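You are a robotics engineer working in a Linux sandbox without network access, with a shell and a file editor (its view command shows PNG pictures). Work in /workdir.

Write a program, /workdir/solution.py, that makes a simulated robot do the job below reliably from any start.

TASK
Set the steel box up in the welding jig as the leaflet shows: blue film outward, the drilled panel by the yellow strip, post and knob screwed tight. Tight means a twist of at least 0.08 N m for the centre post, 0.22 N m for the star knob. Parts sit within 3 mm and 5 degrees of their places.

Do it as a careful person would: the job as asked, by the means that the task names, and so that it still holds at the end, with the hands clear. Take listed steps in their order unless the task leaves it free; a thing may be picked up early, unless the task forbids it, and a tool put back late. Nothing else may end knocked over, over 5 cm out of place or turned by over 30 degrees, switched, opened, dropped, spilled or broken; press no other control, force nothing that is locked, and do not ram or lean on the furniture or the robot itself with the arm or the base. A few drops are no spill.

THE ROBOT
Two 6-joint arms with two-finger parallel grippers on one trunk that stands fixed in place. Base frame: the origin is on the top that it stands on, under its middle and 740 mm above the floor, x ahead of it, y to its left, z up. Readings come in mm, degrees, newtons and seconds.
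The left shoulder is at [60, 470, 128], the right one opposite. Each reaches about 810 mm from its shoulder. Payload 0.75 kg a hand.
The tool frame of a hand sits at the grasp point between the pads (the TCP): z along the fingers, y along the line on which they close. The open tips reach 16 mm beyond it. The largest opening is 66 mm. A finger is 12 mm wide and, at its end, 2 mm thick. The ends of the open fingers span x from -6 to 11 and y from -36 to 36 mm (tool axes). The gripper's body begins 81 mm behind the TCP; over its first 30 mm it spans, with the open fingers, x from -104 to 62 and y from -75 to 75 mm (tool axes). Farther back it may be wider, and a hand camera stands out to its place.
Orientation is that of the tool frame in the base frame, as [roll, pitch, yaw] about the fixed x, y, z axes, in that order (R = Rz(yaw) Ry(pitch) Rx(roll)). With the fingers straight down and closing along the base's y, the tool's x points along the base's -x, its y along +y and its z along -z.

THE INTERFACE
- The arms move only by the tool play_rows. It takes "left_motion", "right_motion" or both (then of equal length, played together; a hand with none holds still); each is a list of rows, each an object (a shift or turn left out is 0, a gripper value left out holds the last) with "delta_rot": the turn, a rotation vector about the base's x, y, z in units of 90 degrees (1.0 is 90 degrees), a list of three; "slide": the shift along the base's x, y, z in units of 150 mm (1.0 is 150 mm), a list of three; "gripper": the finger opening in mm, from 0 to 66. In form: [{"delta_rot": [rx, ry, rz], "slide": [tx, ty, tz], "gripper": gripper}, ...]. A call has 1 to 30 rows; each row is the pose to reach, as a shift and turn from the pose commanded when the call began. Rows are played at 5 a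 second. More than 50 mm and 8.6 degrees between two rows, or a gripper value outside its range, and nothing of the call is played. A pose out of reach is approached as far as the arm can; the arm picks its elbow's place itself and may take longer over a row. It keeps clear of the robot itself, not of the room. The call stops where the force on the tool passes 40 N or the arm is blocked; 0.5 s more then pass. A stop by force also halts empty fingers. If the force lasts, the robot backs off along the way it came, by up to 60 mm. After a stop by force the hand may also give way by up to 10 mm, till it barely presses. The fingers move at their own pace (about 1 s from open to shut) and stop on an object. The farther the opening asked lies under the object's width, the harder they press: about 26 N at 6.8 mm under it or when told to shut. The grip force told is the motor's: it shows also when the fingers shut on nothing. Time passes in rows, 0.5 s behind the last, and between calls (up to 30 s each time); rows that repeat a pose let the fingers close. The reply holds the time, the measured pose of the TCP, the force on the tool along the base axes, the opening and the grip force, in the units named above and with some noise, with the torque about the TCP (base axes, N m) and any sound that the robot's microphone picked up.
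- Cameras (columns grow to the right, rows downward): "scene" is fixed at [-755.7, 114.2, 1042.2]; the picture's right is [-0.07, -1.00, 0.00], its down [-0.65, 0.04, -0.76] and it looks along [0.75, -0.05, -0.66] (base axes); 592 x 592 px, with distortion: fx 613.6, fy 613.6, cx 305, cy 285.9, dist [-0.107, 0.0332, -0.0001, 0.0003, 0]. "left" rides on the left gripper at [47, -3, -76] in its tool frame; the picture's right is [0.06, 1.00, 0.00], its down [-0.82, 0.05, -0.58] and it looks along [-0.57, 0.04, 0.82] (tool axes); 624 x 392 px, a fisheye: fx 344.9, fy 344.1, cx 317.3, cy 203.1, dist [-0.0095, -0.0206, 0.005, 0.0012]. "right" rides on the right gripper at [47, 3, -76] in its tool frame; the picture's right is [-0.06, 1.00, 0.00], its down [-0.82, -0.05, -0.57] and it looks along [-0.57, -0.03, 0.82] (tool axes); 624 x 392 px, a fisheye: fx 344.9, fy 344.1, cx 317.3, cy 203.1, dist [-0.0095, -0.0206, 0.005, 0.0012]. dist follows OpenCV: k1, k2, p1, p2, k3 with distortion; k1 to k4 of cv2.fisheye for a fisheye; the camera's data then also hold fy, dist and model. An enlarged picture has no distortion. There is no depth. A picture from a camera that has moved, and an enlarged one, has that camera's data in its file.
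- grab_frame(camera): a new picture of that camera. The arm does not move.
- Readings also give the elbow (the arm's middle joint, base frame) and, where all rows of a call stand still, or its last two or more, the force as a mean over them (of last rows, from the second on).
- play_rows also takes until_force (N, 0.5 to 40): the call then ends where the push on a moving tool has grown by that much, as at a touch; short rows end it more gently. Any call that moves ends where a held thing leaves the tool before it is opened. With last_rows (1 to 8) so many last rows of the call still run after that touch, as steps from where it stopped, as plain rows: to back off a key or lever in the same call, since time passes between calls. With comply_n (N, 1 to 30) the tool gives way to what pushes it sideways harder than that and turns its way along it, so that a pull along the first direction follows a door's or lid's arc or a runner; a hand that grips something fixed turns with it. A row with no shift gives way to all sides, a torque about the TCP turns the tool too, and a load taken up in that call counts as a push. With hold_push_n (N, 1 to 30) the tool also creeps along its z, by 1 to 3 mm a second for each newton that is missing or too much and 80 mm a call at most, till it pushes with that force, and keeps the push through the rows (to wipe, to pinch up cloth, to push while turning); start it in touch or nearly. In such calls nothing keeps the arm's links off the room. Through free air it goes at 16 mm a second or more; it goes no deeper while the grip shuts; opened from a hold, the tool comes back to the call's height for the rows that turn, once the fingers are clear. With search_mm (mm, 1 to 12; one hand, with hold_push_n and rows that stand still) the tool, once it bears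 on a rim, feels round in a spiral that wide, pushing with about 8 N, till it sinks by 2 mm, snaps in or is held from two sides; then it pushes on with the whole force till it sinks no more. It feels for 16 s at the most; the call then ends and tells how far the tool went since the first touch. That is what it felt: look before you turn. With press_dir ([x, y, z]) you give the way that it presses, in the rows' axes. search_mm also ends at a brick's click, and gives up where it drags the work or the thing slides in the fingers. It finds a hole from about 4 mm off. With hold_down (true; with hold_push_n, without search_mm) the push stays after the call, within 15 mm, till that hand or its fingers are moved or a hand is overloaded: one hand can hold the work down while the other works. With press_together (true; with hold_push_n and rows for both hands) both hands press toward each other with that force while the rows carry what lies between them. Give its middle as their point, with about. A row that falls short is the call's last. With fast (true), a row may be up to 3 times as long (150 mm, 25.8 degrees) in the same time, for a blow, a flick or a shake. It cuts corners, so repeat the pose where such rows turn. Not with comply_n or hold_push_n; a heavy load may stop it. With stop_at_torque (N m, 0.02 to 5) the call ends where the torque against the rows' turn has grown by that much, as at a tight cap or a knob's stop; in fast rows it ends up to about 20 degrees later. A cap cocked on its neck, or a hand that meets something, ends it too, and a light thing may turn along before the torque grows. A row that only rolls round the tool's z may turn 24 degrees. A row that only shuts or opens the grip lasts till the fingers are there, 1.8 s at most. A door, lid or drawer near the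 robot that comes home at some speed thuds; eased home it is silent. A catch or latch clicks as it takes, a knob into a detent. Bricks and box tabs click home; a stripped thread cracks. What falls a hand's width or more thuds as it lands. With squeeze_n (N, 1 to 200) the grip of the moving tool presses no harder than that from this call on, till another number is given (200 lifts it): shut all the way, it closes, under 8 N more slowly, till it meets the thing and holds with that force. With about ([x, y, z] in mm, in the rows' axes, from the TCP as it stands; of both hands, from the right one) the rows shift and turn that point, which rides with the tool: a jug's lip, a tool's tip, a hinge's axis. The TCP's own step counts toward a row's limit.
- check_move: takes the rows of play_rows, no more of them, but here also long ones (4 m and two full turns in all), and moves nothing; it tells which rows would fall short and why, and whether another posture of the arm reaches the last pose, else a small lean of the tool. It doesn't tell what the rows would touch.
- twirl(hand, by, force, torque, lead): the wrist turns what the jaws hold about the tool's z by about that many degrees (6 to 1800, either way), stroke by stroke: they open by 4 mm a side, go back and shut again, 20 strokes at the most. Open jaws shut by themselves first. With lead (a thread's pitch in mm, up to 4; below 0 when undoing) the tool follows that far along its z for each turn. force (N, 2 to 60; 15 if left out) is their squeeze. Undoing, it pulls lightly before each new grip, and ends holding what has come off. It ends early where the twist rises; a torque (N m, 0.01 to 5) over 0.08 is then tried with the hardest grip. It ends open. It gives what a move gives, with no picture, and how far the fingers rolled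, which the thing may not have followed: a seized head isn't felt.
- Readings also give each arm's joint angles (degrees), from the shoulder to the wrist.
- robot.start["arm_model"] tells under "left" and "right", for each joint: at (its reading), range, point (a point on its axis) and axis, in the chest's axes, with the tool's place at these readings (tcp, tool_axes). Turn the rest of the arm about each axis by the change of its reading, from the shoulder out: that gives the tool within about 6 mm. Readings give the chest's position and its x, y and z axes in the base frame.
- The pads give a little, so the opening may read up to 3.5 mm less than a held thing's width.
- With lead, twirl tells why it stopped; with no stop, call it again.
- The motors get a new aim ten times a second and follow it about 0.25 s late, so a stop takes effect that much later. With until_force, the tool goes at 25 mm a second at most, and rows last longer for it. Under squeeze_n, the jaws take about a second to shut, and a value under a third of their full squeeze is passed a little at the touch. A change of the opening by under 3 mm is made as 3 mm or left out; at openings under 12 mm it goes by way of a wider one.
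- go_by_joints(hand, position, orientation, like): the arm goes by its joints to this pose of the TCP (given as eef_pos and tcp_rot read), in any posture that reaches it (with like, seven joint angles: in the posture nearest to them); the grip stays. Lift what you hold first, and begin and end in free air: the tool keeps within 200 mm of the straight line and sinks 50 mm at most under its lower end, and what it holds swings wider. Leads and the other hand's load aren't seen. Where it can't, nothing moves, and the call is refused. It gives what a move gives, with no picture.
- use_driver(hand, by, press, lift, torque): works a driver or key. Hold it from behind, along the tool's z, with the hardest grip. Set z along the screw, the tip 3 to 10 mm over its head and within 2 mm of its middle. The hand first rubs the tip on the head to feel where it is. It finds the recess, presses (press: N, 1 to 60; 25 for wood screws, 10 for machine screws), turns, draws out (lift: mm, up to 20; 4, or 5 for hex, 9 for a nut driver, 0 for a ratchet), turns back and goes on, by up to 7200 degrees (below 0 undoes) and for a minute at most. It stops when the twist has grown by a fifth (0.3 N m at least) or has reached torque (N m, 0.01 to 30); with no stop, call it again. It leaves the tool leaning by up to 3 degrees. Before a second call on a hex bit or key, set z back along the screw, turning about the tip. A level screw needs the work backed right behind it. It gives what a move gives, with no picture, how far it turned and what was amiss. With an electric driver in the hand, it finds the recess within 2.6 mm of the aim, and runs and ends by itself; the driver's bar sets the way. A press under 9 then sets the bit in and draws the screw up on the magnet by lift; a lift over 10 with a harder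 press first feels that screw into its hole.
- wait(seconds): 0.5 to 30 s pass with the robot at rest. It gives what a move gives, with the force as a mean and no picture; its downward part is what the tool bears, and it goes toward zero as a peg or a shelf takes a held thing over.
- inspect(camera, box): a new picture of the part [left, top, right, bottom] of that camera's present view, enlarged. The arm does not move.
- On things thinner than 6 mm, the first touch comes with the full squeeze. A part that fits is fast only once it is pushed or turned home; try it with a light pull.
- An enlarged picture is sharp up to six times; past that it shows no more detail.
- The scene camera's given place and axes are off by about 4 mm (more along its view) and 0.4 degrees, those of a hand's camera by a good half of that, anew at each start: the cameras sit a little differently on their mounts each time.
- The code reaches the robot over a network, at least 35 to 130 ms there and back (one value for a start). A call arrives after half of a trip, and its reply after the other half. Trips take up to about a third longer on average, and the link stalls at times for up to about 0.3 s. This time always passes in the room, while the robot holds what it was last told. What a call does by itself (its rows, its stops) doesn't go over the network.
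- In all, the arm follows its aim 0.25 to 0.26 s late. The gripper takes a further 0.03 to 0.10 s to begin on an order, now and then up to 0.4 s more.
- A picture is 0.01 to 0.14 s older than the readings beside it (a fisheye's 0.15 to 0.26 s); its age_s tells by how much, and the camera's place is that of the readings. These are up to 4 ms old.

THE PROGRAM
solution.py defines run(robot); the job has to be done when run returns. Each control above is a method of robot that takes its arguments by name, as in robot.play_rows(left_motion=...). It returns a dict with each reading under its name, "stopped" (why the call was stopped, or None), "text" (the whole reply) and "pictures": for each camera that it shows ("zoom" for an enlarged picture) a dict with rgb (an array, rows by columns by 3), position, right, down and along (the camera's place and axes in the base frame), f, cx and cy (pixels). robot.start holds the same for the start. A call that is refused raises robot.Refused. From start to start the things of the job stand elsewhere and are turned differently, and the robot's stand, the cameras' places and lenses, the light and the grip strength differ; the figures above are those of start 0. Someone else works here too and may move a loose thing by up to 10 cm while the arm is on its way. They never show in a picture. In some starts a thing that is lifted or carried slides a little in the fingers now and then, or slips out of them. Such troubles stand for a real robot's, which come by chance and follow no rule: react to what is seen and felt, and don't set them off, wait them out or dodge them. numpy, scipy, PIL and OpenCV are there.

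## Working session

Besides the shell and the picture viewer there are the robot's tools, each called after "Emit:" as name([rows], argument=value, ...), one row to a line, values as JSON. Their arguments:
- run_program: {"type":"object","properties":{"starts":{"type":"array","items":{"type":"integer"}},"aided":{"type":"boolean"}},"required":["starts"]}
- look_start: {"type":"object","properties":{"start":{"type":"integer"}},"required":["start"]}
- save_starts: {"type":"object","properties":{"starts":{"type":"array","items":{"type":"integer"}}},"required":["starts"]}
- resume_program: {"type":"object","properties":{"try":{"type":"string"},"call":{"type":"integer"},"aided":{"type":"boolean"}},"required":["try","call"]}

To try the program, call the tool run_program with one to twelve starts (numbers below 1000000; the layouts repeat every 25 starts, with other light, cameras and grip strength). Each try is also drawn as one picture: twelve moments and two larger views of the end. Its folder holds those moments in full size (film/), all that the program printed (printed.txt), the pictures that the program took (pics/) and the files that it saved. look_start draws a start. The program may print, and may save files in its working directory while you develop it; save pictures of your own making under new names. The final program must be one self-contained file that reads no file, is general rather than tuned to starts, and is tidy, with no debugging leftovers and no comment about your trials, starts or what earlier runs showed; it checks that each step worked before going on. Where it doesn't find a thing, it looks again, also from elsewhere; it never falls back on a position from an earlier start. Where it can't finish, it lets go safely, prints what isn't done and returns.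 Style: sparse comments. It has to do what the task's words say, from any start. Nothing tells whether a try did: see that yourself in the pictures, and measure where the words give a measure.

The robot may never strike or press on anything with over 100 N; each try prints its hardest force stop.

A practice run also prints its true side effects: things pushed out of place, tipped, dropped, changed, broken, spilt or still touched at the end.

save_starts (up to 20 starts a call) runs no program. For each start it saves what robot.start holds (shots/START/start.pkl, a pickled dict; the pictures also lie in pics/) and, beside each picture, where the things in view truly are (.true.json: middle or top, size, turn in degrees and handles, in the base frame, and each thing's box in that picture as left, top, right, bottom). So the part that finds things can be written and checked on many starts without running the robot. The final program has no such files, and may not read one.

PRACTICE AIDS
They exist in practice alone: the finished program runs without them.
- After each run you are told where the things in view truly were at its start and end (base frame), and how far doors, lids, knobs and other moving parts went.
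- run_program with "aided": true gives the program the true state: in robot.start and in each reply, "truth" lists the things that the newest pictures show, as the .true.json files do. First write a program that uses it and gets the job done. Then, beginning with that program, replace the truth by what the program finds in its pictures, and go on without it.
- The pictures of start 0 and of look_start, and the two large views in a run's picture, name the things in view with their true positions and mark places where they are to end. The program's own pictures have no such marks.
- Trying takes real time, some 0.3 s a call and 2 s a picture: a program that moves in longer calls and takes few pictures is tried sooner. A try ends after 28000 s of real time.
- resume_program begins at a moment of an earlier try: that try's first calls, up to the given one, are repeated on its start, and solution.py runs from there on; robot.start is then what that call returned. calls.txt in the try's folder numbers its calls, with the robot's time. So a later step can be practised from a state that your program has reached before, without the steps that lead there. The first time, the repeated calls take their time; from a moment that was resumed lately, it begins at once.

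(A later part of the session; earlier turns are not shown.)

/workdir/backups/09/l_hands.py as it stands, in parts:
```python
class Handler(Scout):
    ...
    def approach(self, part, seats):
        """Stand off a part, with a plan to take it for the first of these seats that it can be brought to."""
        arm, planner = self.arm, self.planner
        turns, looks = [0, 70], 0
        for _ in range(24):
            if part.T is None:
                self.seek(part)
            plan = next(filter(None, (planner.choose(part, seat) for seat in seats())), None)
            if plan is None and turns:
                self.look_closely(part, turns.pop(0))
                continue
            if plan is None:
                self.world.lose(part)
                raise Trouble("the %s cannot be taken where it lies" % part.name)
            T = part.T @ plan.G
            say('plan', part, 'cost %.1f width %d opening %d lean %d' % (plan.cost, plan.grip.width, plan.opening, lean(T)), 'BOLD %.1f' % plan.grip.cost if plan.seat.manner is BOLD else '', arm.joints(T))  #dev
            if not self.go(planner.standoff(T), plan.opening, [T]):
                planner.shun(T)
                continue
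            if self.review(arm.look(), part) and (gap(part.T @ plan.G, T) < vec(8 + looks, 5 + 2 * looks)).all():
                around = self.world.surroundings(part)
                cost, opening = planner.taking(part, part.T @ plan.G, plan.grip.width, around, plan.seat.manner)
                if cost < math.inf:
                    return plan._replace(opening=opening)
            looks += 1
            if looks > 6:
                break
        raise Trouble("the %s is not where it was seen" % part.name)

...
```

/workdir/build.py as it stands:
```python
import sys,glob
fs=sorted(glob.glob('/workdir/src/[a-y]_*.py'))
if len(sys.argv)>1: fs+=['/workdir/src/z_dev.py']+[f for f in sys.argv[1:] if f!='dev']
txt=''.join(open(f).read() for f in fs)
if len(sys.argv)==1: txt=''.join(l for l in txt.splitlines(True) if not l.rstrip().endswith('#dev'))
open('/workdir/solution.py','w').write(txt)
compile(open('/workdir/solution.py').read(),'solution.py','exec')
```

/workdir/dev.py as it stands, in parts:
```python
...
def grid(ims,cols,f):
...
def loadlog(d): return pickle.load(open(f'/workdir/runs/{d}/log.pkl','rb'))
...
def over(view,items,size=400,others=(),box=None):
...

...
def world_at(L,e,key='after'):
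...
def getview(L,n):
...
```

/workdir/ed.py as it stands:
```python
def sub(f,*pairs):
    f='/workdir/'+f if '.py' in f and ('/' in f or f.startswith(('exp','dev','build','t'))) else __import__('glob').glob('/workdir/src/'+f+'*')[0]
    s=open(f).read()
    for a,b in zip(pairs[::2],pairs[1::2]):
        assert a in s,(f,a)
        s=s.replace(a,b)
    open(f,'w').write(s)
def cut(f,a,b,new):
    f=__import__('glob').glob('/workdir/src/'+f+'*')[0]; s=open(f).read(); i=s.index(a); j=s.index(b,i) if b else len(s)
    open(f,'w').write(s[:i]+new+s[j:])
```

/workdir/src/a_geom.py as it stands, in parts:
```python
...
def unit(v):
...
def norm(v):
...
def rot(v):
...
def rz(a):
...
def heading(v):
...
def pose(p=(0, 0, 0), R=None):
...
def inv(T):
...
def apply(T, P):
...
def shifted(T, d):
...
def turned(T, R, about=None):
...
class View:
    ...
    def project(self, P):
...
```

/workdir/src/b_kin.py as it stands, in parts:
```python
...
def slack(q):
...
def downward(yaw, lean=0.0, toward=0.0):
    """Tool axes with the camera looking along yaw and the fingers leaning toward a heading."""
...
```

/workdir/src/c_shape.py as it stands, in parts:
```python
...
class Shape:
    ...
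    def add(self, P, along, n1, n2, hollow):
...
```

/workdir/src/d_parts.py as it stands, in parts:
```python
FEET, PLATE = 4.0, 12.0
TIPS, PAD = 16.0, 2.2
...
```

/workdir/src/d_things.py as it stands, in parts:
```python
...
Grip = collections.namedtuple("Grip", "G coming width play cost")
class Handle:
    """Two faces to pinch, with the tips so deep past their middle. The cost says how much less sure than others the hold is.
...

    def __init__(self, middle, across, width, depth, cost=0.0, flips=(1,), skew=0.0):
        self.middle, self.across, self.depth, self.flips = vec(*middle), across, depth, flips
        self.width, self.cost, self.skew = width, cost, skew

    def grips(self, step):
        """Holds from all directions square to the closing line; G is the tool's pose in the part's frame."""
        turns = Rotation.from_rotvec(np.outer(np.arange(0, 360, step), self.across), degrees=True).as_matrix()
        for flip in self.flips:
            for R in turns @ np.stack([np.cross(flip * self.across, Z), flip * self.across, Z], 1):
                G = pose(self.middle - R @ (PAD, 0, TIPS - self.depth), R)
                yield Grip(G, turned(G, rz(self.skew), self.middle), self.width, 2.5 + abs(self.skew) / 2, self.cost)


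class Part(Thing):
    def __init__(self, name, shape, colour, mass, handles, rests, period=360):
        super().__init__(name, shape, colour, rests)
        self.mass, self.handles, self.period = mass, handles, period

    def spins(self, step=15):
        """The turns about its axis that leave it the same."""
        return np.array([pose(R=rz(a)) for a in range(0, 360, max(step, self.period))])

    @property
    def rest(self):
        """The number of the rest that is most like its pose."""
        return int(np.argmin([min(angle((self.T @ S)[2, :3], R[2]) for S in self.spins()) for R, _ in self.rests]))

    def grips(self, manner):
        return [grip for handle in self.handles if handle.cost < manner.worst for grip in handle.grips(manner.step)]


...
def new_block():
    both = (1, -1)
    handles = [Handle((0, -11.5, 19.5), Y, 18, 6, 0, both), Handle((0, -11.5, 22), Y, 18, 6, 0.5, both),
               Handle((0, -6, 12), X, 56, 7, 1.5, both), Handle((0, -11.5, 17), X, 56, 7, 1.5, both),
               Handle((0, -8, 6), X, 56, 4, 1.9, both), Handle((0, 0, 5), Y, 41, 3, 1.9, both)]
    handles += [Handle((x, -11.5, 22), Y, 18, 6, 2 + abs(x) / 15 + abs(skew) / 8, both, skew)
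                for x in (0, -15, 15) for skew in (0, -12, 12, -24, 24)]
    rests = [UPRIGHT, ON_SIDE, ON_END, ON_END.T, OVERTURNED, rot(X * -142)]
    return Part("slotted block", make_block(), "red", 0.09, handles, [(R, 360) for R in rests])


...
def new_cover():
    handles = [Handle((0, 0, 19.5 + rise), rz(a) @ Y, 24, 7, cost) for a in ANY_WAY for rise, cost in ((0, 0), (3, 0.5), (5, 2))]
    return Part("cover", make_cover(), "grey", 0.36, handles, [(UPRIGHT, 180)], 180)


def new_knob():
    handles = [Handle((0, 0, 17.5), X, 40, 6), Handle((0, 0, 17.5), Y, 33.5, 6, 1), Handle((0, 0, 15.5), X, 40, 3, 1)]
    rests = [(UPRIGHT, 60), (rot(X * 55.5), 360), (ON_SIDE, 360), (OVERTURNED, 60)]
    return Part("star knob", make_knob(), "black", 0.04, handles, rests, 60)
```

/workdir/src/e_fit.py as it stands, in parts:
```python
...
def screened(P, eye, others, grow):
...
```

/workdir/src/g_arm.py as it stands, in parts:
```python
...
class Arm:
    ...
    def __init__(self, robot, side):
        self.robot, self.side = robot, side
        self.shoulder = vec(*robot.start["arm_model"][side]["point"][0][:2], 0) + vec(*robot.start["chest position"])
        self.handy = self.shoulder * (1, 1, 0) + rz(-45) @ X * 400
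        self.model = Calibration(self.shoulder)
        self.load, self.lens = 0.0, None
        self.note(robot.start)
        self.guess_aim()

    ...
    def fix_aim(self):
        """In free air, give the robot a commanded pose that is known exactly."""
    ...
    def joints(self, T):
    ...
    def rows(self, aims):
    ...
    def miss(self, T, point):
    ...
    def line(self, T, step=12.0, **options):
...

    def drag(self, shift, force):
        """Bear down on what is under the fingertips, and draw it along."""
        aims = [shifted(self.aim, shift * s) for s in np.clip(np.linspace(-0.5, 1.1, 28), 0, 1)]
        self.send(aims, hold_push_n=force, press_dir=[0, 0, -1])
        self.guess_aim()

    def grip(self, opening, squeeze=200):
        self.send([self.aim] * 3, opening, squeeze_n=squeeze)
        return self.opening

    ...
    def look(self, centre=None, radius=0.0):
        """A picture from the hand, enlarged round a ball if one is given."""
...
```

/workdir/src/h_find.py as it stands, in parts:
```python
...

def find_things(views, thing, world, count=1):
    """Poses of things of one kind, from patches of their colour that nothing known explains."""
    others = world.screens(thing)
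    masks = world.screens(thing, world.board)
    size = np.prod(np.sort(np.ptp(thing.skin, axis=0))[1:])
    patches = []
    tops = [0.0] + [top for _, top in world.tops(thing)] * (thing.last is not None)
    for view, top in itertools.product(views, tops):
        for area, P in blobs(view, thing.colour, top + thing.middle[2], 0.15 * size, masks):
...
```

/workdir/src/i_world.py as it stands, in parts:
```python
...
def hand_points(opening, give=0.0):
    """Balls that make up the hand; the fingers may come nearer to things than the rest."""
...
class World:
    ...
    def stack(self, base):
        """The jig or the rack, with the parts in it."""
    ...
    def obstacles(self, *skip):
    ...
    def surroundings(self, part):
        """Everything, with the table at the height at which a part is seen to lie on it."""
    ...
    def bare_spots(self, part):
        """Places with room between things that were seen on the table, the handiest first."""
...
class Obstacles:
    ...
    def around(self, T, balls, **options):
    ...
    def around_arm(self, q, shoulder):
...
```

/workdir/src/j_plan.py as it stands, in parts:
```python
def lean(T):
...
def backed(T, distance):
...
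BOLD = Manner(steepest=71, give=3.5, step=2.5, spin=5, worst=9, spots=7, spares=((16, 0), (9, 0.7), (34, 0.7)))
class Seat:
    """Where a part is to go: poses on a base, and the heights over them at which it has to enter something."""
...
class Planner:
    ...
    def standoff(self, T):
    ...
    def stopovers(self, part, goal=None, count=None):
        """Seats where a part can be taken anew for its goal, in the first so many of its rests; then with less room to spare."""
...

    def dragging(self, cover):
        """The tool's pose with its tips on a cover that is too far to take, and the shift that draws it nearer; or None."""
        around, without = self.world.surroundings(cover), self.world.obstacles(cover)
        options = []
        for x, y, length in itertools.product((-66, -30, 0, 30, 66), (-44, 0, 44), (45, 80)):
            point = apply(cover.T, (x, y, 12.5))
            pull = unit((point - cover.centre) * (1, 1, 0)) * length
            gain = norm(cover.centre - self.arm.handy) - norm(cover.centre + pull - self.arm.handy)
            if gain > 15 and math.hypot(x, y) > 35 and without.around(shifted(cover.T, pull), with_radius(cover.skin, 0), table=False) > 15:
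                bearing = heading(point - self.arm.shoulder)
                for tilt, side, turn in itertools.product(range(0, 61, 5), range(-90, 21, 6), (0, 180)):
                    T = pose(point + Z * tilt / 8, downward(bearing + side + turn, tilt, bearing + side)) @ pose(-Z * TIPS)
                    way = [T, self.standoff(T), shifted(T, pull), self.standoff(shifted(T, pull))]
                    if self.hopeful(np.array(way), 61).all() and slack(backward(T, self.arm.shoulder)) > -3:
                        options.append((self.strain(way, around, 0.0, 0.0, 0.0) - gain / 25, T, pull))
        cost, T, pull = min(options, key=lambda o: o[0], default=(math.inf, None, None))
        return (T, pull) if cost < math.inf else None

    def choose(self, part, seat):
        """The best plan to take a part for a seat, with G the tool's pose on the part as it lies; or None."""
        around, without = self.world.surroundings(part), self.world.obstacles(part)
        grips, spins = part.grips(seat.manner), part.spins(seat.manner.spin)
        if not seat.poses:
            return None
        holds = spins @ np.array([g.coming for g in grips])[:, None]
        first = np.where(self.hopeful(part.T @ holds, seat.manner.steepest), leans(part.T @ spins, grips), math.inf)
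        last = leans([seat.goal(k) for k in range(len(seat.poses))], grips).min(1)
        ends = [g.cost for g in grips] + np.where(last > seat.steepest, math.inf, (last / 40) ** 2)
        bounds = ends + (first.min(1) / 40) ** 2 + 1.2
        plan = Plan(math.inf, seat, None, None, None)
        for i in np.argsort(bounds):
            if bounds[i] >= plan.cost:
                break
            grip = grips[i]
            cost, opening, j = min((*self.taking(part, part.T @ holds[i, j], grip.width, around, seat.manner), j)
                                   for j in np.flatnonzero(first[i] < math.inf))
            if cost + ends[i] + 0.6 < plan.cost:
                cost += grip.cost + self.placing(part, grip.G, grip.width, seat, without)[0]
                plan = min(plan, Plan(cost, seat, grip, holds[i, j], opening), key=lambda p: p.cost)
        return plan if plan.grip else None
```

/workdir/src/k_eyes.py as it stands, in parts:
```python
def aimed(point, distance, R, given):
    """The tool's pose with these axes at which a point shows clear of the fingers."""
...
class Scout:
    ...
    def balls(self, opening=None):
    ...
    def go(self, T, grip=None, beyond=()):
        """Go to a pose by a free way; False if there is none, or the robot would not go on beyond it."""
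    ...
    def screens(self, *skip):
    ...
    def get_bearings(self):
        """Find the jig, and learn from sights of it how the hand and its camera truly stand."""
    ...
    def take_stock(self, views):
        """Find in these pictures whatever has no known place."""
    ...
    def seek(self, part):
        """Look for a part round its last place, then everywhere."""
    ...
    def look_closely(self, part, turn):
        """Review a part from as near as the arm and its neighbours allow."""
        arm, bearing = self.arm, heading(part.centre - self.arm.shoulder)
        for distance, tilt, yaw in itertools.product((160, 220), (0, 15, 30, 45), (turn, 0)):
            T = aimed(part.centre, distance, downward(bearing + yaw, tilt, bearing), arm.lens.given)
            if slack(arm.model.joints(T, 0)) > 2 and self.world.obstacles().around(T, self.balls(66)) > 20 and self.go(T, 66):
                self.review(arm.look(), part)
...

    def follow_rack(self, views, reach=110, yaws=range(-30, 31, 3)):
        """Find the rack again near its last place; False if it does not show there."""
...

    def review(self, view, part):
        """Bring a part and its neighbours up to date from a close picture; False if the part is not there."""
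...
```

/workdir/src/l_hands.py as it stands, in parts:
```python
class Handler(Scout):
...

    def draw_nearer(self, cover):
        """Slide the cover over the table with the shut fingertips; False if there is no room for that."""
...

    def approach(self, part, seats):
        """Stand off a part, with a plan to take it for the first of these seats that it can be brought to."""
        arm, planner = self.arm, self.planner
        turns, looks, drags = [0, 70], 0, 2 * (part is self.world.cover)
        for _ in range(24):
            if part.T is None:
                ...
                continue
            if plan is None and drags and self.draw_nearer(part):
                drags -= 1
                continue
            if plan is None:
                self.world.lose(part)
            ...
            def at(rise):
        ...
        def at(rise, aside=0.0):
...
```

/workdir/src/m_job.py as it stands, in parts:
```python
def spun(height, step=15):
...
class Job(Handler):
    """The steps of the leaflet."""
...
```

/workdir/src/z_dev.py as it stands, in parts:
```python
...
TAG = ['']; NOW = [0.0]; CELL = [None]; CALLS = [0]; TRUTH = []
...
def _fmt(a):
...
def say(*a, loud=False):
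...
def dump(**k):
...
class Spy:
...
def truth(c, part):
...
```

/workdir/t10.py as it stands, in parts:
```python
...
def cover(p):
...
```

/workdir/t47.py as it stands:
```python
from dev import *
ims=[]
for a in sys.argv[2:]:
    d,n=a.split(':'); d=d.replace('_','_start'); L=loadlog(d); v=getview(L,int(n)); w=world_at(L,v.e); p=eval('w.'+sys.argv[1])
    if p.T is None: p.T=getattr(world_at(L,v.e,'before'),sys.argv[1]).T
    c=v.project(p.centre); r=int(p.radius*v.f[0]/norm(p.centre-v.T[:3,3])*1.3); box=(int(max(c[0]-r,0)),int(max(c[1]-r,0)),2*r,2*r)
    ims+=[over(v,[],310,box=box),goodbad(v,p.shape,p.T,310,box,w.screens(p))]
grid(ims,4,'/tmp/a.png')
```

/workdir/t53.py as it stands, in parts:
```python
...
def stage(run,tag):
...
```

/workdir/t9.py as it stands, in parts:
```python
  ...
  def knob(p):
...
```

```bash
cd /workdir; cat src/c_shape.py; python3 t47.py knob 038_21:99 038_21:100 038_21:104 038_21:105
```

```text
def radial(radii):
    a = np.arange(len(radii)) * 2 * np.pi / len(radii)
    return radii[:, None] * np.stack([np.cos(a), np.sin(a)], 1)


class Shape:
    """Sampled edges and solid pieces of a part, in its own frame."""

    def __init__(self, step=2.5, is_round=False):
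        self.step, self.round = step, is_round
        self.edges = np.zeros((0, 13))
        self.walls, self.boxes, self.slabs, self.drums = [], [], [], []

    def add(self, P, along, n1, n2, hollow):
        cols = [np.broadcast_to(v, P.shape) for v in (P, along, n1, n2)]
        self.edges = np.vstack([self.edges, np.hstack(cols + [np.full((len(P), 1), hollow)])])

    def line(self, a, b, n1, n2=None, hollow=False):
        a, b = vec(*a), vec(*b)
        n = max(1, round(norm(b - a) / self.step))
        self.add(a + np.outer((np.arange(n) + 0.5) / n, b - a), unit(b - a), n1, n1 if n2 is None else n2, hollow)

    def circle(self, c, r, face=Z, side=0, hollow=False):
        n = max(10, round(2 * np.pi * r / self.step))
        u = X if abs(face[0]) < 0.5 else Y
        a = np.arange(n) * 2 * np.pi / n
        out = np.outer(np.cos(a), u) + np.outer(np.sin(a), np.cross(face, u))
        self.add(vec(*c) + r * out, np.cross(face, out), face, out * side if side else face, hollow)

    def loop(self, outline, level, axes=(X, Y, Z)):
        """A figure drawn on a face."""
        P = np.array(outline, float) @ np.array(axes[:2]) + axes[2] * level
        for a, b in zip(P, np.roll(P, -1, 0)):
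            self.line(a, b, axes[2])

    def prism(self, outline, lo, hi, axes=(X, Y, Z), ends=(True, True)):
        """An anticlockwise outline drawn out along the third axis."""
        P = np.array(outline, float) @ np.array(axes[:2])
        w = axes[2]
        sides = unit(np.roll(P, -1, 0) - P)
        normals = np.cross(sides, w)
        for i, p in enumerate(P):
            bend = np.cross(sides[i - 1], sides[i]) @ w
            if abs(bend) > 0.5:
                self.line(p + w * lo, p + w * hi, normals[i - 1], normals[i], bend < 0)
            for level, n, wanted in zip((lo, hi), (-w, w), ends):
                if wanted:
                    self.line(p + w * level, P[(i + 1) % len(P)] + w * level, n, normals[i])

    def box(self, lo, hi, foot=True):
        self.prism([(lo[0], lo[1]), (hi[0], lo[1]), (hi[0], hi[1]), (lo[0], hi[1])], lo[2], hi[2], ends=(foot, True))
        self.boxes.append((vec(*lo), vec(*hi)))

    def rod(self, x, y, r, lo, hi, ends=(True, True)):
        self.walls.append((radial(np.full(48, r)) + (x, y), lo, hi))
        self.drums.append((x, y, r, lo, hi))
        for level, n, wanted in zip((lo, hi), (-Z, Z), ends):
            if wanted:
                self.circle((x, y, level), r, n, 1)

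    def solids(self):
        """Each solid piece's pose, half sizes and whether it is round."""
        return ([(pose((lo + hi) / 2), (hi - lo) / 2, False) for lo, hi in self.boxes]
                + [(T, half, False) for T, half in self.slabs]
                + [(pose((x, y, (lo + hi) / 2)), vec(r, r, (hi - lo) / 2), True) for x, y, r, lo, hi in self.drums])

    def bounds(self):
        """A ball round the solid pieces."""
        centre = np.mean([T[:3, 3] for T, _, _ in self.solids] or [0 * Z], 0)
        return centre, max([norm(T[:3, 3] - centre) + norm(half) for T, half, _ in self.solids], default=0)

    def skin(self, step):
        """Points on the faces of the solid pieces."""
        points = []
        for T, half, is_round in self.solids:
            grid = np.stack(np.meshgrid(*[np.linspace(-1, 1, 1 + math.ceil(2 * h / step)) for h in half]), -1)
            P = grid[np.abs(grid).max(-1) > 0.999]
            if is_round:
                P[:, :2] = unit(P[:, :2]) * np.abs(P[:, :2]).max(1, keepdims=True)
            points.append(apply(T, P * half))
        return np.vstack(points)

    def hides(self, P, eye, grow=-0.25):
        """Which of the points the solid pieces hide from the eye."""
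        hidden = np.zeros(len(P), bool)
        centre, radius = self.bounds
        if not (np.linalg.norm(np.cross(unit(P - eye), centre - eye), axis=1) < radius + 2 * grow).any():
            return hidden
        for T, half, is_round in self.solids:
            Q, D, half = (P - T[:3, 3]) @ T[:3, :3], (eye - P) @ T[:3, :3], half + grow
            D[np.abs(D) < 1e-6] = 1e-6
            a, b = (-half - Q) / D, (half - Q) / D
            if is_round:
                flat = (D[:, :2] ** 2).sum(1)
                mid = -(Q * D)[:, :2].sum(1) / flat
                span = np.sqrt(np.maximum(mid ** 2 - ((Q[:, :2] ** 2).sum(1) - half[0] ** 2) / flat, 0))
                a[:, :2], b[:, :2] = (mid - span)[:, None], (mid + span)[:, None]
            hidden |= np.maximum(np.minimum(a, b).max(1), 0) < np.minimum(np.maximum(a, b).min(1), 1)
        return hidden

    def seen_from(self, eye):
        """Visible edge points and their directions."""
        E = self.edges
        to_eye = unit(eye - E[:, :3])
        a, b = (to_eye * E[:, 6:9]).sum(1), (to_eye * E[:, 9:12]).sum(1)
        keep = np.where(E[:, 12] > 0, np.minimum(a, b) > 0.1, np.maximum(a, b) > 0.03)
        P, D = [E[keep, :3]], [E[keep, 3:6]]
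        for ring, lo, hi in self.walls:
            ahead = np.roll(ring, -1, 0)
            along, to_eye = ahead - np.roll(ring, 1, 0), eye[:2] - ring
            facing = along[:, 0] * to_eye[:, 1] - along[:, 1] * to_eye[:, 0]
            after = np.roll(facing, -1)
            n = max(1, round((hi - lo) / self.step))
            for k in np.flatnonzero(facing * after < 0):
                p = ring[k] + (ahead[k] - ring[k]) * facing[k] / (facing[k] - after[k])
                P.append(vec(*p, lo) + np.outer((np.arange(n) + 0.5) * (hi - lo) / n, Z))
                D.append(np.tile(Z, (n, 1)))
        P, D = np.vstack(P), np.vstack(D)
        keep = ~self.hides(P, eye)
        return P[keep], D[keep]
```

View /tmp/a.png

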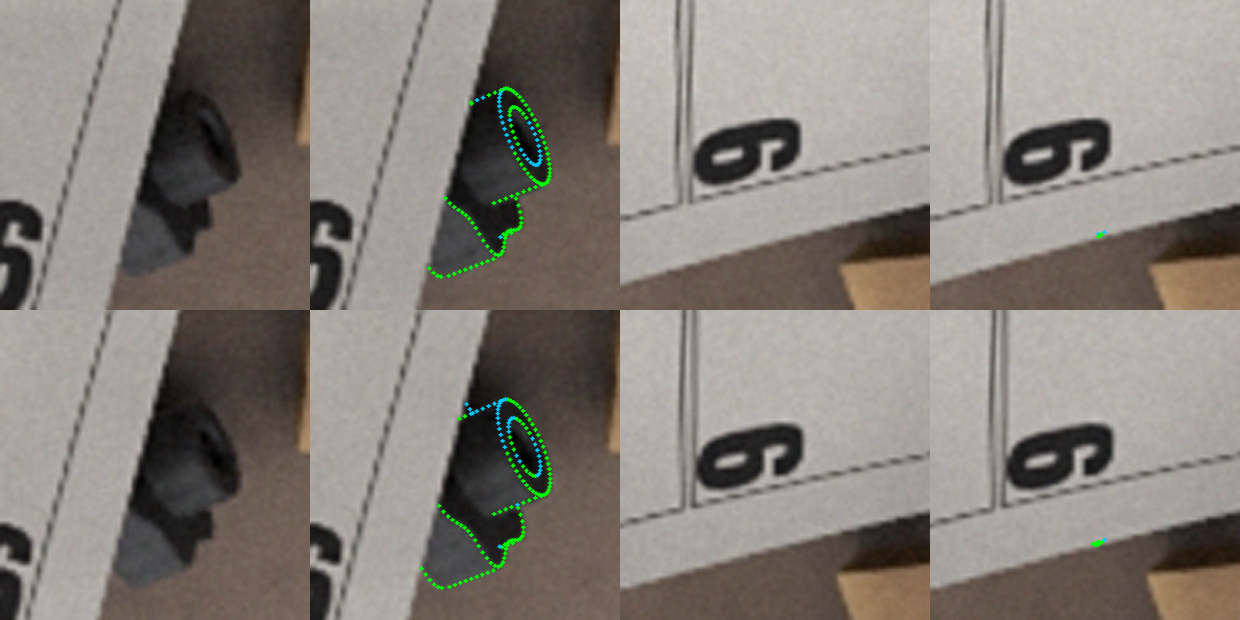

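```bash
cd /workdir; python3 - <<'E'
from ed import *
sub('d_things','''cost=0.0, flips=(1,), skew=0.0):''','''cost=0.0, flips=(1,), skew=0 * Z):''')
cut('d_things','''        for flip in self.flips:
''','''class Part(''','''        ahead = X if self.across[2] else Z
        for flip in self.flips:
            for R in turns @ np.stack([np.cross(flip * self.across, ahead), flip * self.across, ahead], 1):
                G = pose(self.middle - R @ (PAD, 0, TIPS - self.depth), R)
                yield Grip(G, turned(G, rot(self.skew), self.middle), self.width, 2.5 + norm(self.skew) / 2, self.cost)


''')
sub('d_things','''abs(skew) / 8, both, skew)''','''abs(skew) / 8, both, Z * skew)''')
sub('d_things','''Handle((0, 0, 15.5), X, 40, 3, 1)]
''','''Handle((0, 0, 15.5), X, 40, 3, 1)]
    handles += [Handle((0, 0, 17.5), X, 40, 5, 1 + abs(skew) / 8, skew=Y * skew) for skew in (-12, 12, -24, 24, -36, 36)]
    handles += [Handle((0, 0, 12), Z, 23.7, 5, 3 + abs(skew) / 8, (1, -1), Y * skew) for skew in (0, -15, 15, -30, 30)]
''')
cut('k_eyes','''        for distance, tilt, yaw in itertools.product((160, 220)''','''    def follow_rack''','''        for side, distance, tilt, yaw in itertools.product((0, -45, 45), (160, 220), (0, 15, 30, 45), (turn, 0)):
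            T = aimed(part.centre, distance, downward(bearing + side + yaw, tilt, bearing + side), arm.lens.given)
            hidden = screened(apply(part.T, part.skin), apply(T, arm.lens.given[:3, 3]), self.screens(part), -1).mean()
            if ((hidden < 0.3 or part.base) and slack(arm.model.joints(T, 0)) > 2
                    and self.world.obstacles().around(T, self.balls(66)) > 20 and self.go(T, 66)):
                self.review(arm.look(), part)
                return

''')
E
cat > t66.py <<'E'
from t53 import *
w,P,jig=stage('038_start21','star knob')
e=[e for e in loadlog('038_start21')['log'] if e['kind']=='view'][104]; at(w,e,'after')
chain_plan(P,w.knob,Seat(jig,spun(PLATE+114),(4,),steepest=3))
E
python3 t66.py
cat > exp7.py <<'E'

def run(robot):
    robot = Spy(robot); job = Job(robot); w = job.world; arm = job.arm
    try:
        TAG[0] = 'calib'; job.get_bearings(); job.take_stock(job.views); TAG[0] = 'x'
        c = w.cover
        for tilt, turn, force, opening in ((20, 0, 10, 0), (20, 0, 25, 0), (45, 0, 10, 0), (45, 180, 10, 0), (45, 0, 4, 0), (58, 0, 10, 0)):
            if c.T is None: job.seek(c)
            job.look_closely(c, 0)
            if c.T is None: job.seek(c)
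            print(tilt, turn, force, _fmt(c), truth(job, c))
            d = unit((arm.handy - c.centre) * (1, 1, 0))
            point = c.centre * (1, 1, 0) + d * 32 + Z * (12.5 + tilt / 8)
            b = heading(point - arm.shoulder) - 10
            for side in (0, -15, -30, -45):
                T = pose(point, downward(b + side + turn, tilt, b + side)) @ pose(-Z * TIPS)
                if slack(arm.model.joints(T, 0)) > 1: break
            else: print('skip'); continue
            if not job.go(job.planner.standoff(T), 0, [T]): print('noway'); continue
            arm.fix_aim(); arm.line(T, 8); arm.drag(d * 0, force); print('  pressed', _fmt(arm.miss(T, Z * TIPS)), _fmt(arm.force))
            arm.drag(d * 30, force); print('  dragged', _fmt(arm.miss(T, Z * TIPS)), _fmt(arm.force), truth(job, c), arm.reply['text'][-200:].replace('\n', '|') * 0)
            arm.line(job.planner.standoff(arm.T), 8); arm.fix_aim()
    except Exception: traceback.print_exc(file=sys.stdout)
    dump()
E
python3 build.py dev exp7.py
```

```text
star knob [699.21 207.54  17.55] NONE 7.9s
```

Emit:
run_program(starts=[0], aided=true)

```text
start 0: the program ran to its end; ended at 239 s after 129 calls; force stops 1, the hardest at 40 N; side effects: none; picture: runs/039_start0/film.png
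truly, at the start (base frame, mm): slotted block middle [422.0, 146.0, 14.0], turned -1.0 degrees; drilled side panel middle [454.0, 492.0, 45.0], turned -62.0 degrees; slotted block middle [344.0, 56.0, 14.0], turned -148.0 degrees; short side panel middle [413.0, 470.0, 45.0], turned -62.0 degrees; slotted block middle [92.0, 115.0, 14.0], turned 55.0 degrees; long side panel middle [495.0, 513.0, 45.0], turned -62.0 degrees; slotted block middle [214.0, 63.0, 14.0], turned -154.0 degrees; short side panel middle [373.0, 449.0, 45.0], turned -62.0 degrees; purge ring middle [659.0, 492.0, 7.0], turned 42.0 degrees; top cover middle [153.0, -81.0, 15.0], turned -31.0 degrees; thrust washer middle [778.0, 344.0, 5.0], turned 162.0 degrees; centre post middle [584.0, 421.0, 70.0], turned -106.0 degrees; star knob middle [528.0, 199.0, 12.0], turned 160.0 degrees; panel rack middle [434.0, 481.0, 14.0], turned -152.0 degrees; peg board middle [563.0, 349.0, 12.0], turned -106.0 degrees; leaflet middle [601.0, 101.0, 133.0], turned -137.0 degrees
truly, at the end (base frame, mm): slotted block middle [422.0, 146.0, 14.0], turned -1.0 degrees; drilled side panel middle [454.0, 492.0, 45.0], turned -62.0 degrees; slotted block middle [344.0, 56.0, 14.0], turned -148.0 degrees; short side panel middle [413.0, 470.0, 45.0], turned -62.0 degrees; slotted block middle [92.0, 115.0, 14.0], turned 55.0 degrees; long side panel middle [495.0, 513.0, 45.0], turned -62.0 degrees; slotted block middle [179.0, 129.0, 14.0], turned -152.0 degrees; short side panel middle [373.0, 449.0, 45.0], turned -62.0 degrees; purge ring middle [659.0, 492.0, 7.0], turned 42.0 degrees; top cover middle [181.0, -30.0, 15.0], turned -29.0 degrees; thrust washer middle [778.0, 344.0, 5.0], turned 162.0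 degrees; centre post middle [584.0, 421.0, 70.0], turned -106.0 degrees; star knob middle [528.0, 199.0, 12.0], turned 160.0 degrees; leaflet middle [601.0, 101.0, 133.0], turned -137.0 degrees
20 0 10 cover(150,-80,14.2 t0 y149) [([153.0, -81.0, 15.0], -31.0, 0)]
  pressed [-0.6 6.0 2.3 1.4 0.3 -0.0] [-1.3 6.7 11.7]
  dragged [-3.3 -3.9 1.8 3.4 0.3 1.3] [-0.9 -8.7 11.2] [([156.0, -79.0, 15.0], -31.0, 0)] 
20 0 25 cover(163,-60,14.1 t0 y150) [([166.0, -60.0, 15.0], -30.0, 0)]
  pressed [-4.7 12.2 1.6 3.4 0.8 -0.3] [-0.1 0.3 1.2]
  dragged [-8.4 27.8 1.1 11.5 2.3 1.3] [-2.5 -11.8 27.2] [([171.0, -85.0, 15.0], -32.0, 0)] 
45 0 10 cover(177,-24,14.1 t0 y151) [([180.0, -26.0, 15.0], -29.0, 0)]
  pressed [0.8 11.1 1.3 2.6 0.7 0.5] [-1.7 1.3 9.7]
  dragged [-19.2 -6.4 1.5 3.5 0.7 0.3] [0.5 -3.1 12.4] [([180.0, -27.0, 15.0], -29.0, 0)] 
45 180 10 cover(178,-26,14.0 t0 y151) [([180.0, -27.0, 15.0], -29.0, 0)]
  pressed [0.0 10.4 4.7 2.6 0.3 0.1] [-0.2 1.7 8.7]
  dragged [-5.2 2.2 3.0 4.0 0.9 2.3] [-3.3 -15.5 13.4] [([181.0, -29.0, 15.0], -29.0, 0)] 
45 0 4 cover(178,-28,13.3 t1 y151) [([181.0, -29.0, 15.0], -29.0, 0)]
  pressed [-0.9 3.8 2.0 0.7 0.1 -0.2] [-0.1 2.0 5.0]
  dragged [-16.2 -17.0 6.6 0.7 0.1 0.3] [-0.6 -1.0 1.4] [([181.0, -30.0, 15.0], -29.0, 0)] 
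58 0 10 cover(178,-29,13.6 t1 y151) [([181.0, -30.0, 15.0], -29.0, 0)]
  pressed [-1.9 4.2 -8.9 1.2 0.2 -0.3] [-1.2 5.5 11.1]
  dragged [-14.3 -8.4 -11.7 2.8 0.5 0.6] [-0.8 -5.6 11.8] [([181.0, -30.0, 15.0], -29.0, 0)]
```

```bash
cd /workdir; cat > t67.py <<'E'
import glob,re,numpy as np,json
# co-worker moves: a TRUTH line for a thing lying at table height that was not held since its last sighting
for f in sorted(glob.glob('runs/0[23]*/say.txt')):
    L=open(f).read().splitlines(); first={}
    for l in L:
        m=re.match(r'\d+ v1\d found (.*)\((-?\d+),(-?\d+),',l)
        if m and m[1] in('cover','washer','star knob','purge ring'): first.setdefault(m[1],np.array([float(m[2]),float(m[3])]))
    done=set()
    for l in L:
        m=re.match(r'\d+ v\d+ plan (.*)\((-?\d+),(-?\d+),',l)
        if m: last=(m[1],np.array([float(m[2]),float(m[3])]))
        if ' gripped ' in l and last[0] in first and last[0] not in done:
            done.add(last[0]); a,b=first[last[0]],last[1]
            if np.linalg.norm(a-b)>22:
                p=lambda c:'%.0f/%.0f'%(np.degrees(np.arctan2(c[1]-470,c[0]-60)),np.linalg.norm(c-(60,470)))
                print(f[5:-8].replace('start',''),last[0][-5:],p(a),'->',p(b),end='; ')
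E
python3 t67.py
```

```text
029_5 asher 167/442 -> 2/613; 030_16  knob -23/430 -> -14/345; 033_14  ring -20/491 -> -29/552; 033_19  knob -20/635 -> -15/619; 033_7 asher -158/189 -> 1/621; 033_8 asher 30/863 -> 18/581; 037_55 asher -61/829 -> 2/613; 
```

```bash
cd /workdir; python3 - <<'E'
from ed import *
cut('j_plan','''    def dragging(self, cover):''','''    def choose(self, part, seat):''','')
sub('g_arm','''        self.handy = self.shoulder * (1, 1, 0) + rz(-45) @ X * 400
''','')
cut('g_arm','''    def drag(self, shift, force):''','''    def grip(self, opening''','')
cut('l_hands','''    def draw_nearer(self, cover):''','''    def approach(self''','')
sub('l_hands','''        turns, looks, drags = [0, 70], 0, 2 * (part is self.world.cover)
''','''        turns, looks = [0, 70], 0
''')
sub('l_hands','''            if plan is None and drags and self.draw_nearer(part):
                drags -= 1
                continue
''','')
sub('d_things','''    return Part("cover",''','''    handles += [Handle((0, 0, 24.5), rz(a) @ Y, 24, 5, 2.5) for a in range(0, 180, 3)]
    return Part("cover",''')
E
cat > t68.py <<'E'
from t53 import *
def scan(P,part,n=8):
    around=P.world.surroundings(part); rows=[]
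    for g in part.grips(BOLD):
        for S in part.spins(5):
            T=part.T@S@g.coming
            if lean(T)>75: continue
            q=P.arm.model.joints(T,0); 
            if q is None: continue
            s=slack(q); s2=slack(P.arm.model.joints(shifted(T,Z*25),part.mass))
            if s<-4: continue
            o=min(66,g.width+9); way=[T,backed(T,12),backed(T,25),P.standoff(T)]
            room=[around.around(U,hand_points(o,3.5),limit=25) for U in way]
            rows.append((min(s,s2,min(room)-6.2),s,s2,np.array(room),lean(T),g.cost,g.width,q,around.around_arm(q,P.arm.shoulder)))
    for r in sorted(rows,key=lambda r:-r[0])[:n]: print('%.1f slack %.1f %.1f room %s lean %.0f cost %.1f w%d %s arm %.0f'%r)
if __name__=='__main__':
    w,P,jig=stage('038_start21','star knob')
    e=[e for e in loadlog('038_start21')['log'] if e['kind']=='view'][104]; at(w,e,'after')
    scan(P,w.knob)
    w,P,jig=stage('038_start49','cover'); w.cover.T=pose((75,-241,-0.8),rz(93))
    scan(P,w.cover)
    chain_plan(P,w.cover,Seat(jig,spun(PLATE+67,180),(42,8)))
E
python3 t68.py
```

```text
-2.6 slack 8.7 10.9 room [ 4.38  3.61  5.4  11.06] lean 58 cost 2.5 w40 [-10.38  72.57  34.21 -61.94  53.14  86.  ] arm 40
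-2.6 slack 6.1 4.6 room [3.58 3.57 4.05 8.52] lean 48 cost 2.5 w40 [-12.25  75.09  23.49 -45.11  58.68  69.94] arm 40
-2.7 slack 16.8 19.0 room [3.6  3.51 4.21 4.96] lean 52 cost 1.0 w33 [-14.33  64.46  47.56 -55.59  36.22 113.06] arm 40
-2.7 slack 6.5 6.4 room [3.51 3.54 3.98 8.59] lean 48 cost 2.5 w40 [ -11.86   74.74   25.07  -45.78   58.09 -108.73] arm 40
-2.7 slack 16.2 18.5 room [4.09 3.45 4.1  6.15] lean 54 cost 1.0 w33 [-13.59  65.05  47.56 -60.25  37.59 117.55] arm 40
-2.8 slack 13.7 16.2 room [ 3.4   4.44  3.51 10.66] lean 60 cost 1.0 w33 [-11.5   67.51  46.43 -71.61  42.98 128.18] arm 40
-2.9 slack 16.0 18.6 room [3.47 3.36 3.27 3.43] lean 60 cost 4.0 w40 [-12.46  65.19  50.71 -74.03  37.44  93.24] arm 40
-2.9 slack 17.9 19.9 room [3.49 3.33 3.52 3.26] lean 45 cost 1.0 w33 [-17.48  63.34  45.68 -33.36  34.01  91.45] arm 40
0.3 slack 0.3 0.3 room [ 7.37 10.63 17.37 25.  ] lean 68 cost 2.5 w24 [-75.74  77.52  29.86 -70.98  55.18  96.89] arm 40
0.2 slack 0.2 0.8 room [ 7.8  10.63 17.37 25.  ] lean 68 cost 2.5 w24 [-75.22  81.03  22.7  -68.31  59.5   93.86] arm 28
0.2 slack 0.2 0.5 room [ 9.83 10.57 17.98 25.  ] lean 65 cost 2.5 w24 [-75.54  81.06  21.01 -64.35  59.77  90.28] arm 31
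-0.1 slack -0.1 -0.1 room [ 8.06 10.57 17.98 25.  ] lean 65 cost 2.5 w24 [-76.05  77.4   28.44 -66.77  55.23  93.05] arm 40
-0.1 slack -0.1 0.1 room [ 9.79 10.5  17.97 25.  ] lean 63 cost 2.5 w24 [-75.88  81.36  18.8  -60.29  60.4   86.5 ] arm 32
-0.1 slack 0.1 0.1 room [ 6.06 10.03 16.53 25.  ] lean 68 cost 2.0 w24 [-75.89  77.98  29.08 -70.76  55.13  96.44] arm 39
-0.1 slack 0.1 0.1 room [ 6.06 10.03 16.53 25.  ] lean 68 cost 2.0 w24 [-75.89  77.98  29.08 -70.76  55.13  96.44] arm 39
-0.2 slack -0.2 -0.2 room [ 6.56  9.81 15.98 25.  ] lean 65 cost 0.5 w24 [-76.2   78.09  27.59 -66.66  55.15  92.81] arm 40
cover [  75.   -241.     14.15] NONE 0.8s
```

```bash
cd /workdir; sed -n '/def make_leaflet/,/^def /p' src/d_parts.py; python3 - <<'E'
from dev import *
L=loadlog('038_start21'); ims=[]
for n in (101,102,103,104):
    v=getview(L,n); w=world_at(L,getview(L,104).e); p=w.knob
    c=v.project(p.centre); r=90; box=(int(np.clip(c[0]-r,0,v.w-2*r)),int(np.clip(c[1]-r,0,v.h-2*r)),2*r,2*r)
    ims.append(over(v,[(w.leaflet.shape,w.leaflet.T,(255,0,255)),(p.shape,p.T)],400,box=box))
print(apply(inv(w.leaflet.T),p.centre), apply(inv(w.board.T),p.centre))
im=cv2.imread('runs/038_start21/film/'+sorted(os.listdir('runs/038_start21/film'))[0])[:,120:520,::-1]; ims.append(im)
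grid(ims,3,'/tmp/a.png')
E
```

```text
def make_leaflet():
    """A sheet that leans back on its stand; the print faces -y."""
    s = Shape(8.0)
    face = pose((0, -22, 132), rot(X * 60))
    s.loop(rectangle(210, 150) + (0, face[:3, 1] @ face[:3, 3]), face[:3, 2] @ face[:3, 3], face[:3, :3].T)
    s.slabs += [(face @ pose(-2 * Z), vec(210, 151, 2)), (pose((0, 70, 130)), vec(210, 26, 130))]
    s.boxes.append((vec(-210, -92, 0), vec(210, 96, 4)))
    return s
[-231.28  -25.67   17.55] [-126.37  -29.8    20.15]
```

View /tmp/a.png

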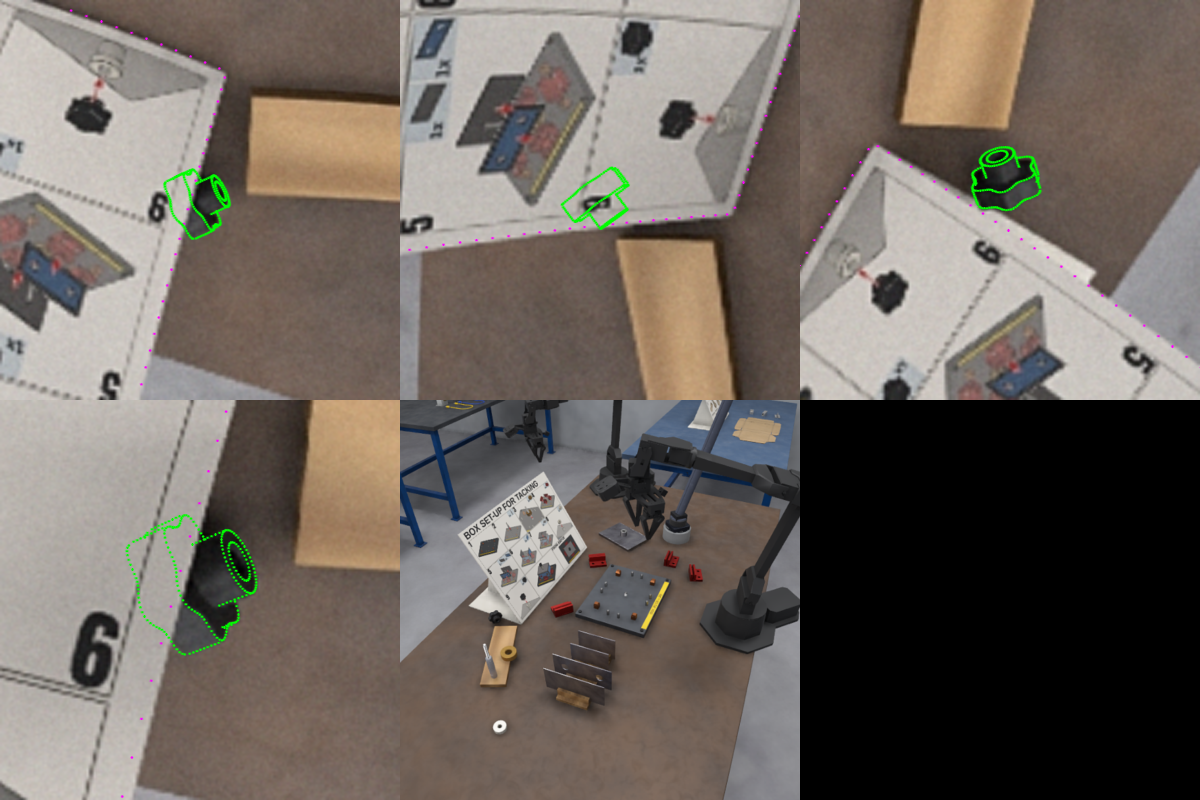

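```bash
cd /workdir; python3 - <<'E'
from ed import *
sub('d_things','''    handles += [Handle((0, 0, 12), Z, 23.7,''','''    handles += [Handle((0, 0, 4.5), across, 19, 4, 2.2) for across in (X, Y)]
    handles += [Handle((0, 0, 12), Z, 23.7,''')
sub('d_things','''    handles += [Handle((0, 0, 24.5), rz(a) @ Y, 24, 5, 2.5) for a in range(0, 180, 3)]
''','')
E
python3 t66.py; grep -n "slack(\|\.foot\|world\.arm\|\.ground\|\.trunk" src/*.py | cut -c1-150
```

```text
star knob [699.21 207.54  17.55] NONE 7.6s
src/b_kin.py:39:def slack(q):
src/g_arm.py:55:        if slack(q) < -1.5:
src/h_find.py:208:            if area < 3.5 * size and spot[0] > -170 and norm(spot[:2] - world.arm.shoulder[:2]) < 880 and top in [0] + world.levels(
src/h_find.py:278:                 if area < 40000 and norm(P.mean(0) - world.arm.shoulder) < 700]
src/i_world.py:46:        self.trunk, self.foot = Thing("trunk", trunk, T=np.eye(4)), Thing("foot", foot, T=np.eye(4))
src/i_world.py:57:        self.ground = [vec(x, y), vec(x, -y)]
src/i_world.py:60:        things = [self.trunk, self.jig, self.leaflet, self.rack, self.board] + self.parts
src/i_world.py:83:        return Obstacles(self.known(*skip), self.foot)
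src/i_world.py:88:        return Obstacles(self.known(), self.foot, low * (abs(low) < 2.5))
src/i_world.py:91:        return [(t.shape, t.T) for t in self.known(*skip) + [self.foot]]
src/i_world.py:108:        table, obstacles = cv2.convexHull(np.float32(self.ground)), self.obstacles(part)
src/i_world.py:197:        if all(slack(q) > min(1, slack(start), slack(end)) - 0.5 for q in way):
src/j_plan.py:66:            reach = min(reach, slack(postures[-1]))
src/j_plan.py:88:        if slack(self.arm.model.joints(shifted(T, Z * 25), part.mass)) > 0:
src/k_eyes.py:58:        if slack(arm.model.joints(T, 0)) > 3 and self.world.obstacles().around(T, self.balls()) > 20:
src/k_eyes.py:115:        self.world.trunk.T = pose((jig.T - seen)[:3, 3] * (1, 1, 0))
src/k_eyes.py:152:        w.ground += [t.centre[:2] for t in w.known()]
src/k_eyes.py:174:            if ((hidden < 0.3 or part.base) and slack(arm.model.joints(T, 0)) > 2
src/k_eyes.py:197:        for thing in [part] + w.known(part, w.trunk, w.jig, w.rack):
```

```bash
cd /workdir; python3 - <<'E'
from t68 import *
w,P,jig=stage('038_start21','star knob')
e=[e for e in loadlog('038_start21')['log'] if e['kind']=='view'][104]; at(w,e,'after')
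scan(P,w.knob,5)
seat=Seat(jig,spun(PLATE+114),(4,),steepest=3)
print(w.knob.rest, w.bare_spots(w.knob))
for s in P.stopovers(w.knob,seat,3): print(len(s.poses), s.manner is BOLD, bool(P.choose(w.knob,s)))
E
```

```text
-1.8 slack 16.2 18.6 room [ 4.41  5.45 10.   24.51] lean 58 cost 2.2 w19 [-10.79  65.03  49.9  -69.69  41.68 127.73] arm 40
-2.4 slack 17.1 19.4 room [ 3.79  6.02  8.62 23.11] lean 56 cost 2.2 w19 [-11.5   64.17  50.33 -66.13  39.74 124.36] arm 40
-2.6 slack 8.7 10.9 room [ 4.38  3.61  5.4  11.06] lean 58 cost 2.5 w40 [-10.38  72.57  34.21 -61.94  53.14  86.  ] arm 40
-2.6 slack 15.2 17.7 room [ 3.59  5.85 11.37 25.  ] lean 60 cost 2.2 w19 [-10.11  66.    49.29 -72.86  43.75 130.64] arm 40
-2.6 slack 6.1 4.6 room [3.58 3.57 4.05 8.52] lean 48 cost 2.5 w40 [-12.25  75.09  23.49 -45.11  58.68  69.94] arm 40
2 [array([358.36, 501.36,   0.  ]), array([583.96, 339.36,   0.  ]), array([234.43,  -9.24,   0.  ]), array([438.42, 375.65,   0.  ]), array([203.65,  75.33,   0.  ]), array([626.88, 410.42,   0.  ]), array([447.86, 510.77,   0.  ]), array([461.89, 156.01,   0.  ]), array([387.82,  79.32,   0.  ]), array([545.35, 233.28,   0.  ]), array([265.21, -93.82,   0.  ]), array([659.63, 490.94,   0.  ]), array([172.87, 159.9 ,   0.  ])]
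72 False False
144 False False
64 False False
168 True False
336 True False
336 True False
```

```bash
cd /workdir; python3 - <<'E'
from ed import *
sub('d_things','''    handles += [Handle((0, 0, 4.5), across, 19, 4, 2.2) for across in (X, Y)]
''','''    handles += [Handle((0, 0, 3.5), X, 19, 3.5, 2.2 + abs(skew) / 12, skew=Y * skew) for skew in (0, -12, 12, -24, 24)]
''')
E
python3 - <<'E'
from t68 import *
w,P,jig=stage('038_start21','star knob')
e=[e for e in loadlog('038_start21')['log'] if e['kind']=='view'][104]; at(w,e,'after')
scan(P,w.knob,8)
chain_plan(P,w.knob,Seat(jig,spun(PLATE+114),(4,),steepest=3))
E
```

```text
-1.8 slack 10.0 12.6 room [ 4.42 10.99 16.45 25.  ] lean 65 cost 3.2 w19 [ -7.79  71.24  41.68 -75.49  53.61  99.95] arm 40
-1.9 slack 10.3 12.8 room [ 4.29 11.3  18.46 25.  ] lean 63 cost 3.2 w19 [ -8.16  70.93  40.6  -71.46  53.31  96.31] arm 40
-2.0 slack 10.5 12.8 room [ 4.17 11.3  17.86 25.  ] lean 60 cost 3.2 w19 [ -8.55  70.76  39.3  -67.33  53.27  92.54] arm 40
-2.1 slack 10.5 12.8 room [ 4.05 11.31 17.23 25.  ] lean 58 cost 3.2 w19 [ -8.97  70.73  37.76 -63.15  53.52  88.67] arm 40
-2.2 slack 10.4 12.5 room [ 3.95 10.95 16.58 25.  ] lean 55 cost 3.2 w19 [ -9.42  70.86  35.97 -58.94  54.09  84.76] arm 40
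-2.3 slack 10.1 12.1 room [ 3.86 10.4  15.92 25.  ] lean 53 cost 3.2 w19 [ -9.89  71.16  33.89 -54.75  54.98  80.84] arm 40
-2.4 slack 9.0 10.7 room [ 3.85  8.94 14.76 25.  ] lean 48 cost 3.2 w19 [ -10.49   72.23   29.87  -47.19   57.44 -105.68] arm 40
-2.4 slack 9.6 11.4 room [ 3.78  9.82 15.28 25.  ] lean 50 cost 3.2 w19 [-10.38  71.67  31.47 -50.62  56.24  76.94] arm 40
star knob [699.21 207.54  17.55] NONE 7.9s
```

```bash
cd /workdir; python3 - <<'E'
from ed import *
sub('d_things','''Handle((0, 0, 3.5), X, 19, 3.5, 2.2 + abs(skew) / 12, skew=Y * skew) for skew in (0, -12, 12, -24, 24)]''','''Handle((0, 0, 3 - abs(skew) / 9), X, 19, 2.5, 2.2 + abs(skew) / 12, skew=Y * skew) for skew in range(-18, 19, 6)]''')
E
python3 - <<'E'
from t68 import *
w,P,jig=stage('038_start21','star knob')
e=[e for e in loadlog('038_start21')['log'] if e['kind']=='view'][104]; at(w,e,'after')
scan(P,w.knob,4)
chain_plan(P,w.knob,Seat(jig,spun(PLATE+114),(4,),steepest=3))
E
```

```text
1.4 slack 5.3 7.4 room [ 7.62 12.28 20.91 25.  ] lean 58 cost 2.7 w19 [ -7.93  75.92  27.21 -60.33  62.1   86.99] arm 40
1.3 slack 5.0 7.0 room [ 7.49 12.25 21.85 25.  ] lean 55 cost 2.7 w19 [ -8.4   76.19  25.16 -56.67  62.83  83.69] arm 40
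1.2 slack 4.5 4.2 room [ 7.37 12.22 21.11 25.  ] lean 53 cost 2.7 w19 [ -8.89  76.71  22.67 -53.02  63.91  80.32] arm 40
1.2 slack 5.4 7.6 room [ 7.35 12.32 19.96 25.  ] lean 60 cost 2.7 w19 [ -7.49  75.86  28.89 -63.96  61.67  90.2 ] arm 40
star knob [699.21 207.54  17.55] cost 10.5 gripcost 2.7 w19 o35 lean 57 bold stop tilt 90 lean 57 [ -7.93  75.92  27.21 -60.33  62.1   86.99] palm 17.7 7.9s
star knob [358.36 501.36  17.55] cost 5.0 gripcost 0.0 w40 o56 lean 45  stop tilt 0 lean 45 [ -21.69   26.04  115.42   44.58   67.93 -141.83] palm 37.5 1.4s
star knob [358.36 501.36  11.85] cost 1.0 gripcost 0.0 w40 o56 lean 0  direct [  5.87  13.59 117.7   -0.89  49.32 109.94] palm 98.5 0.1s
```

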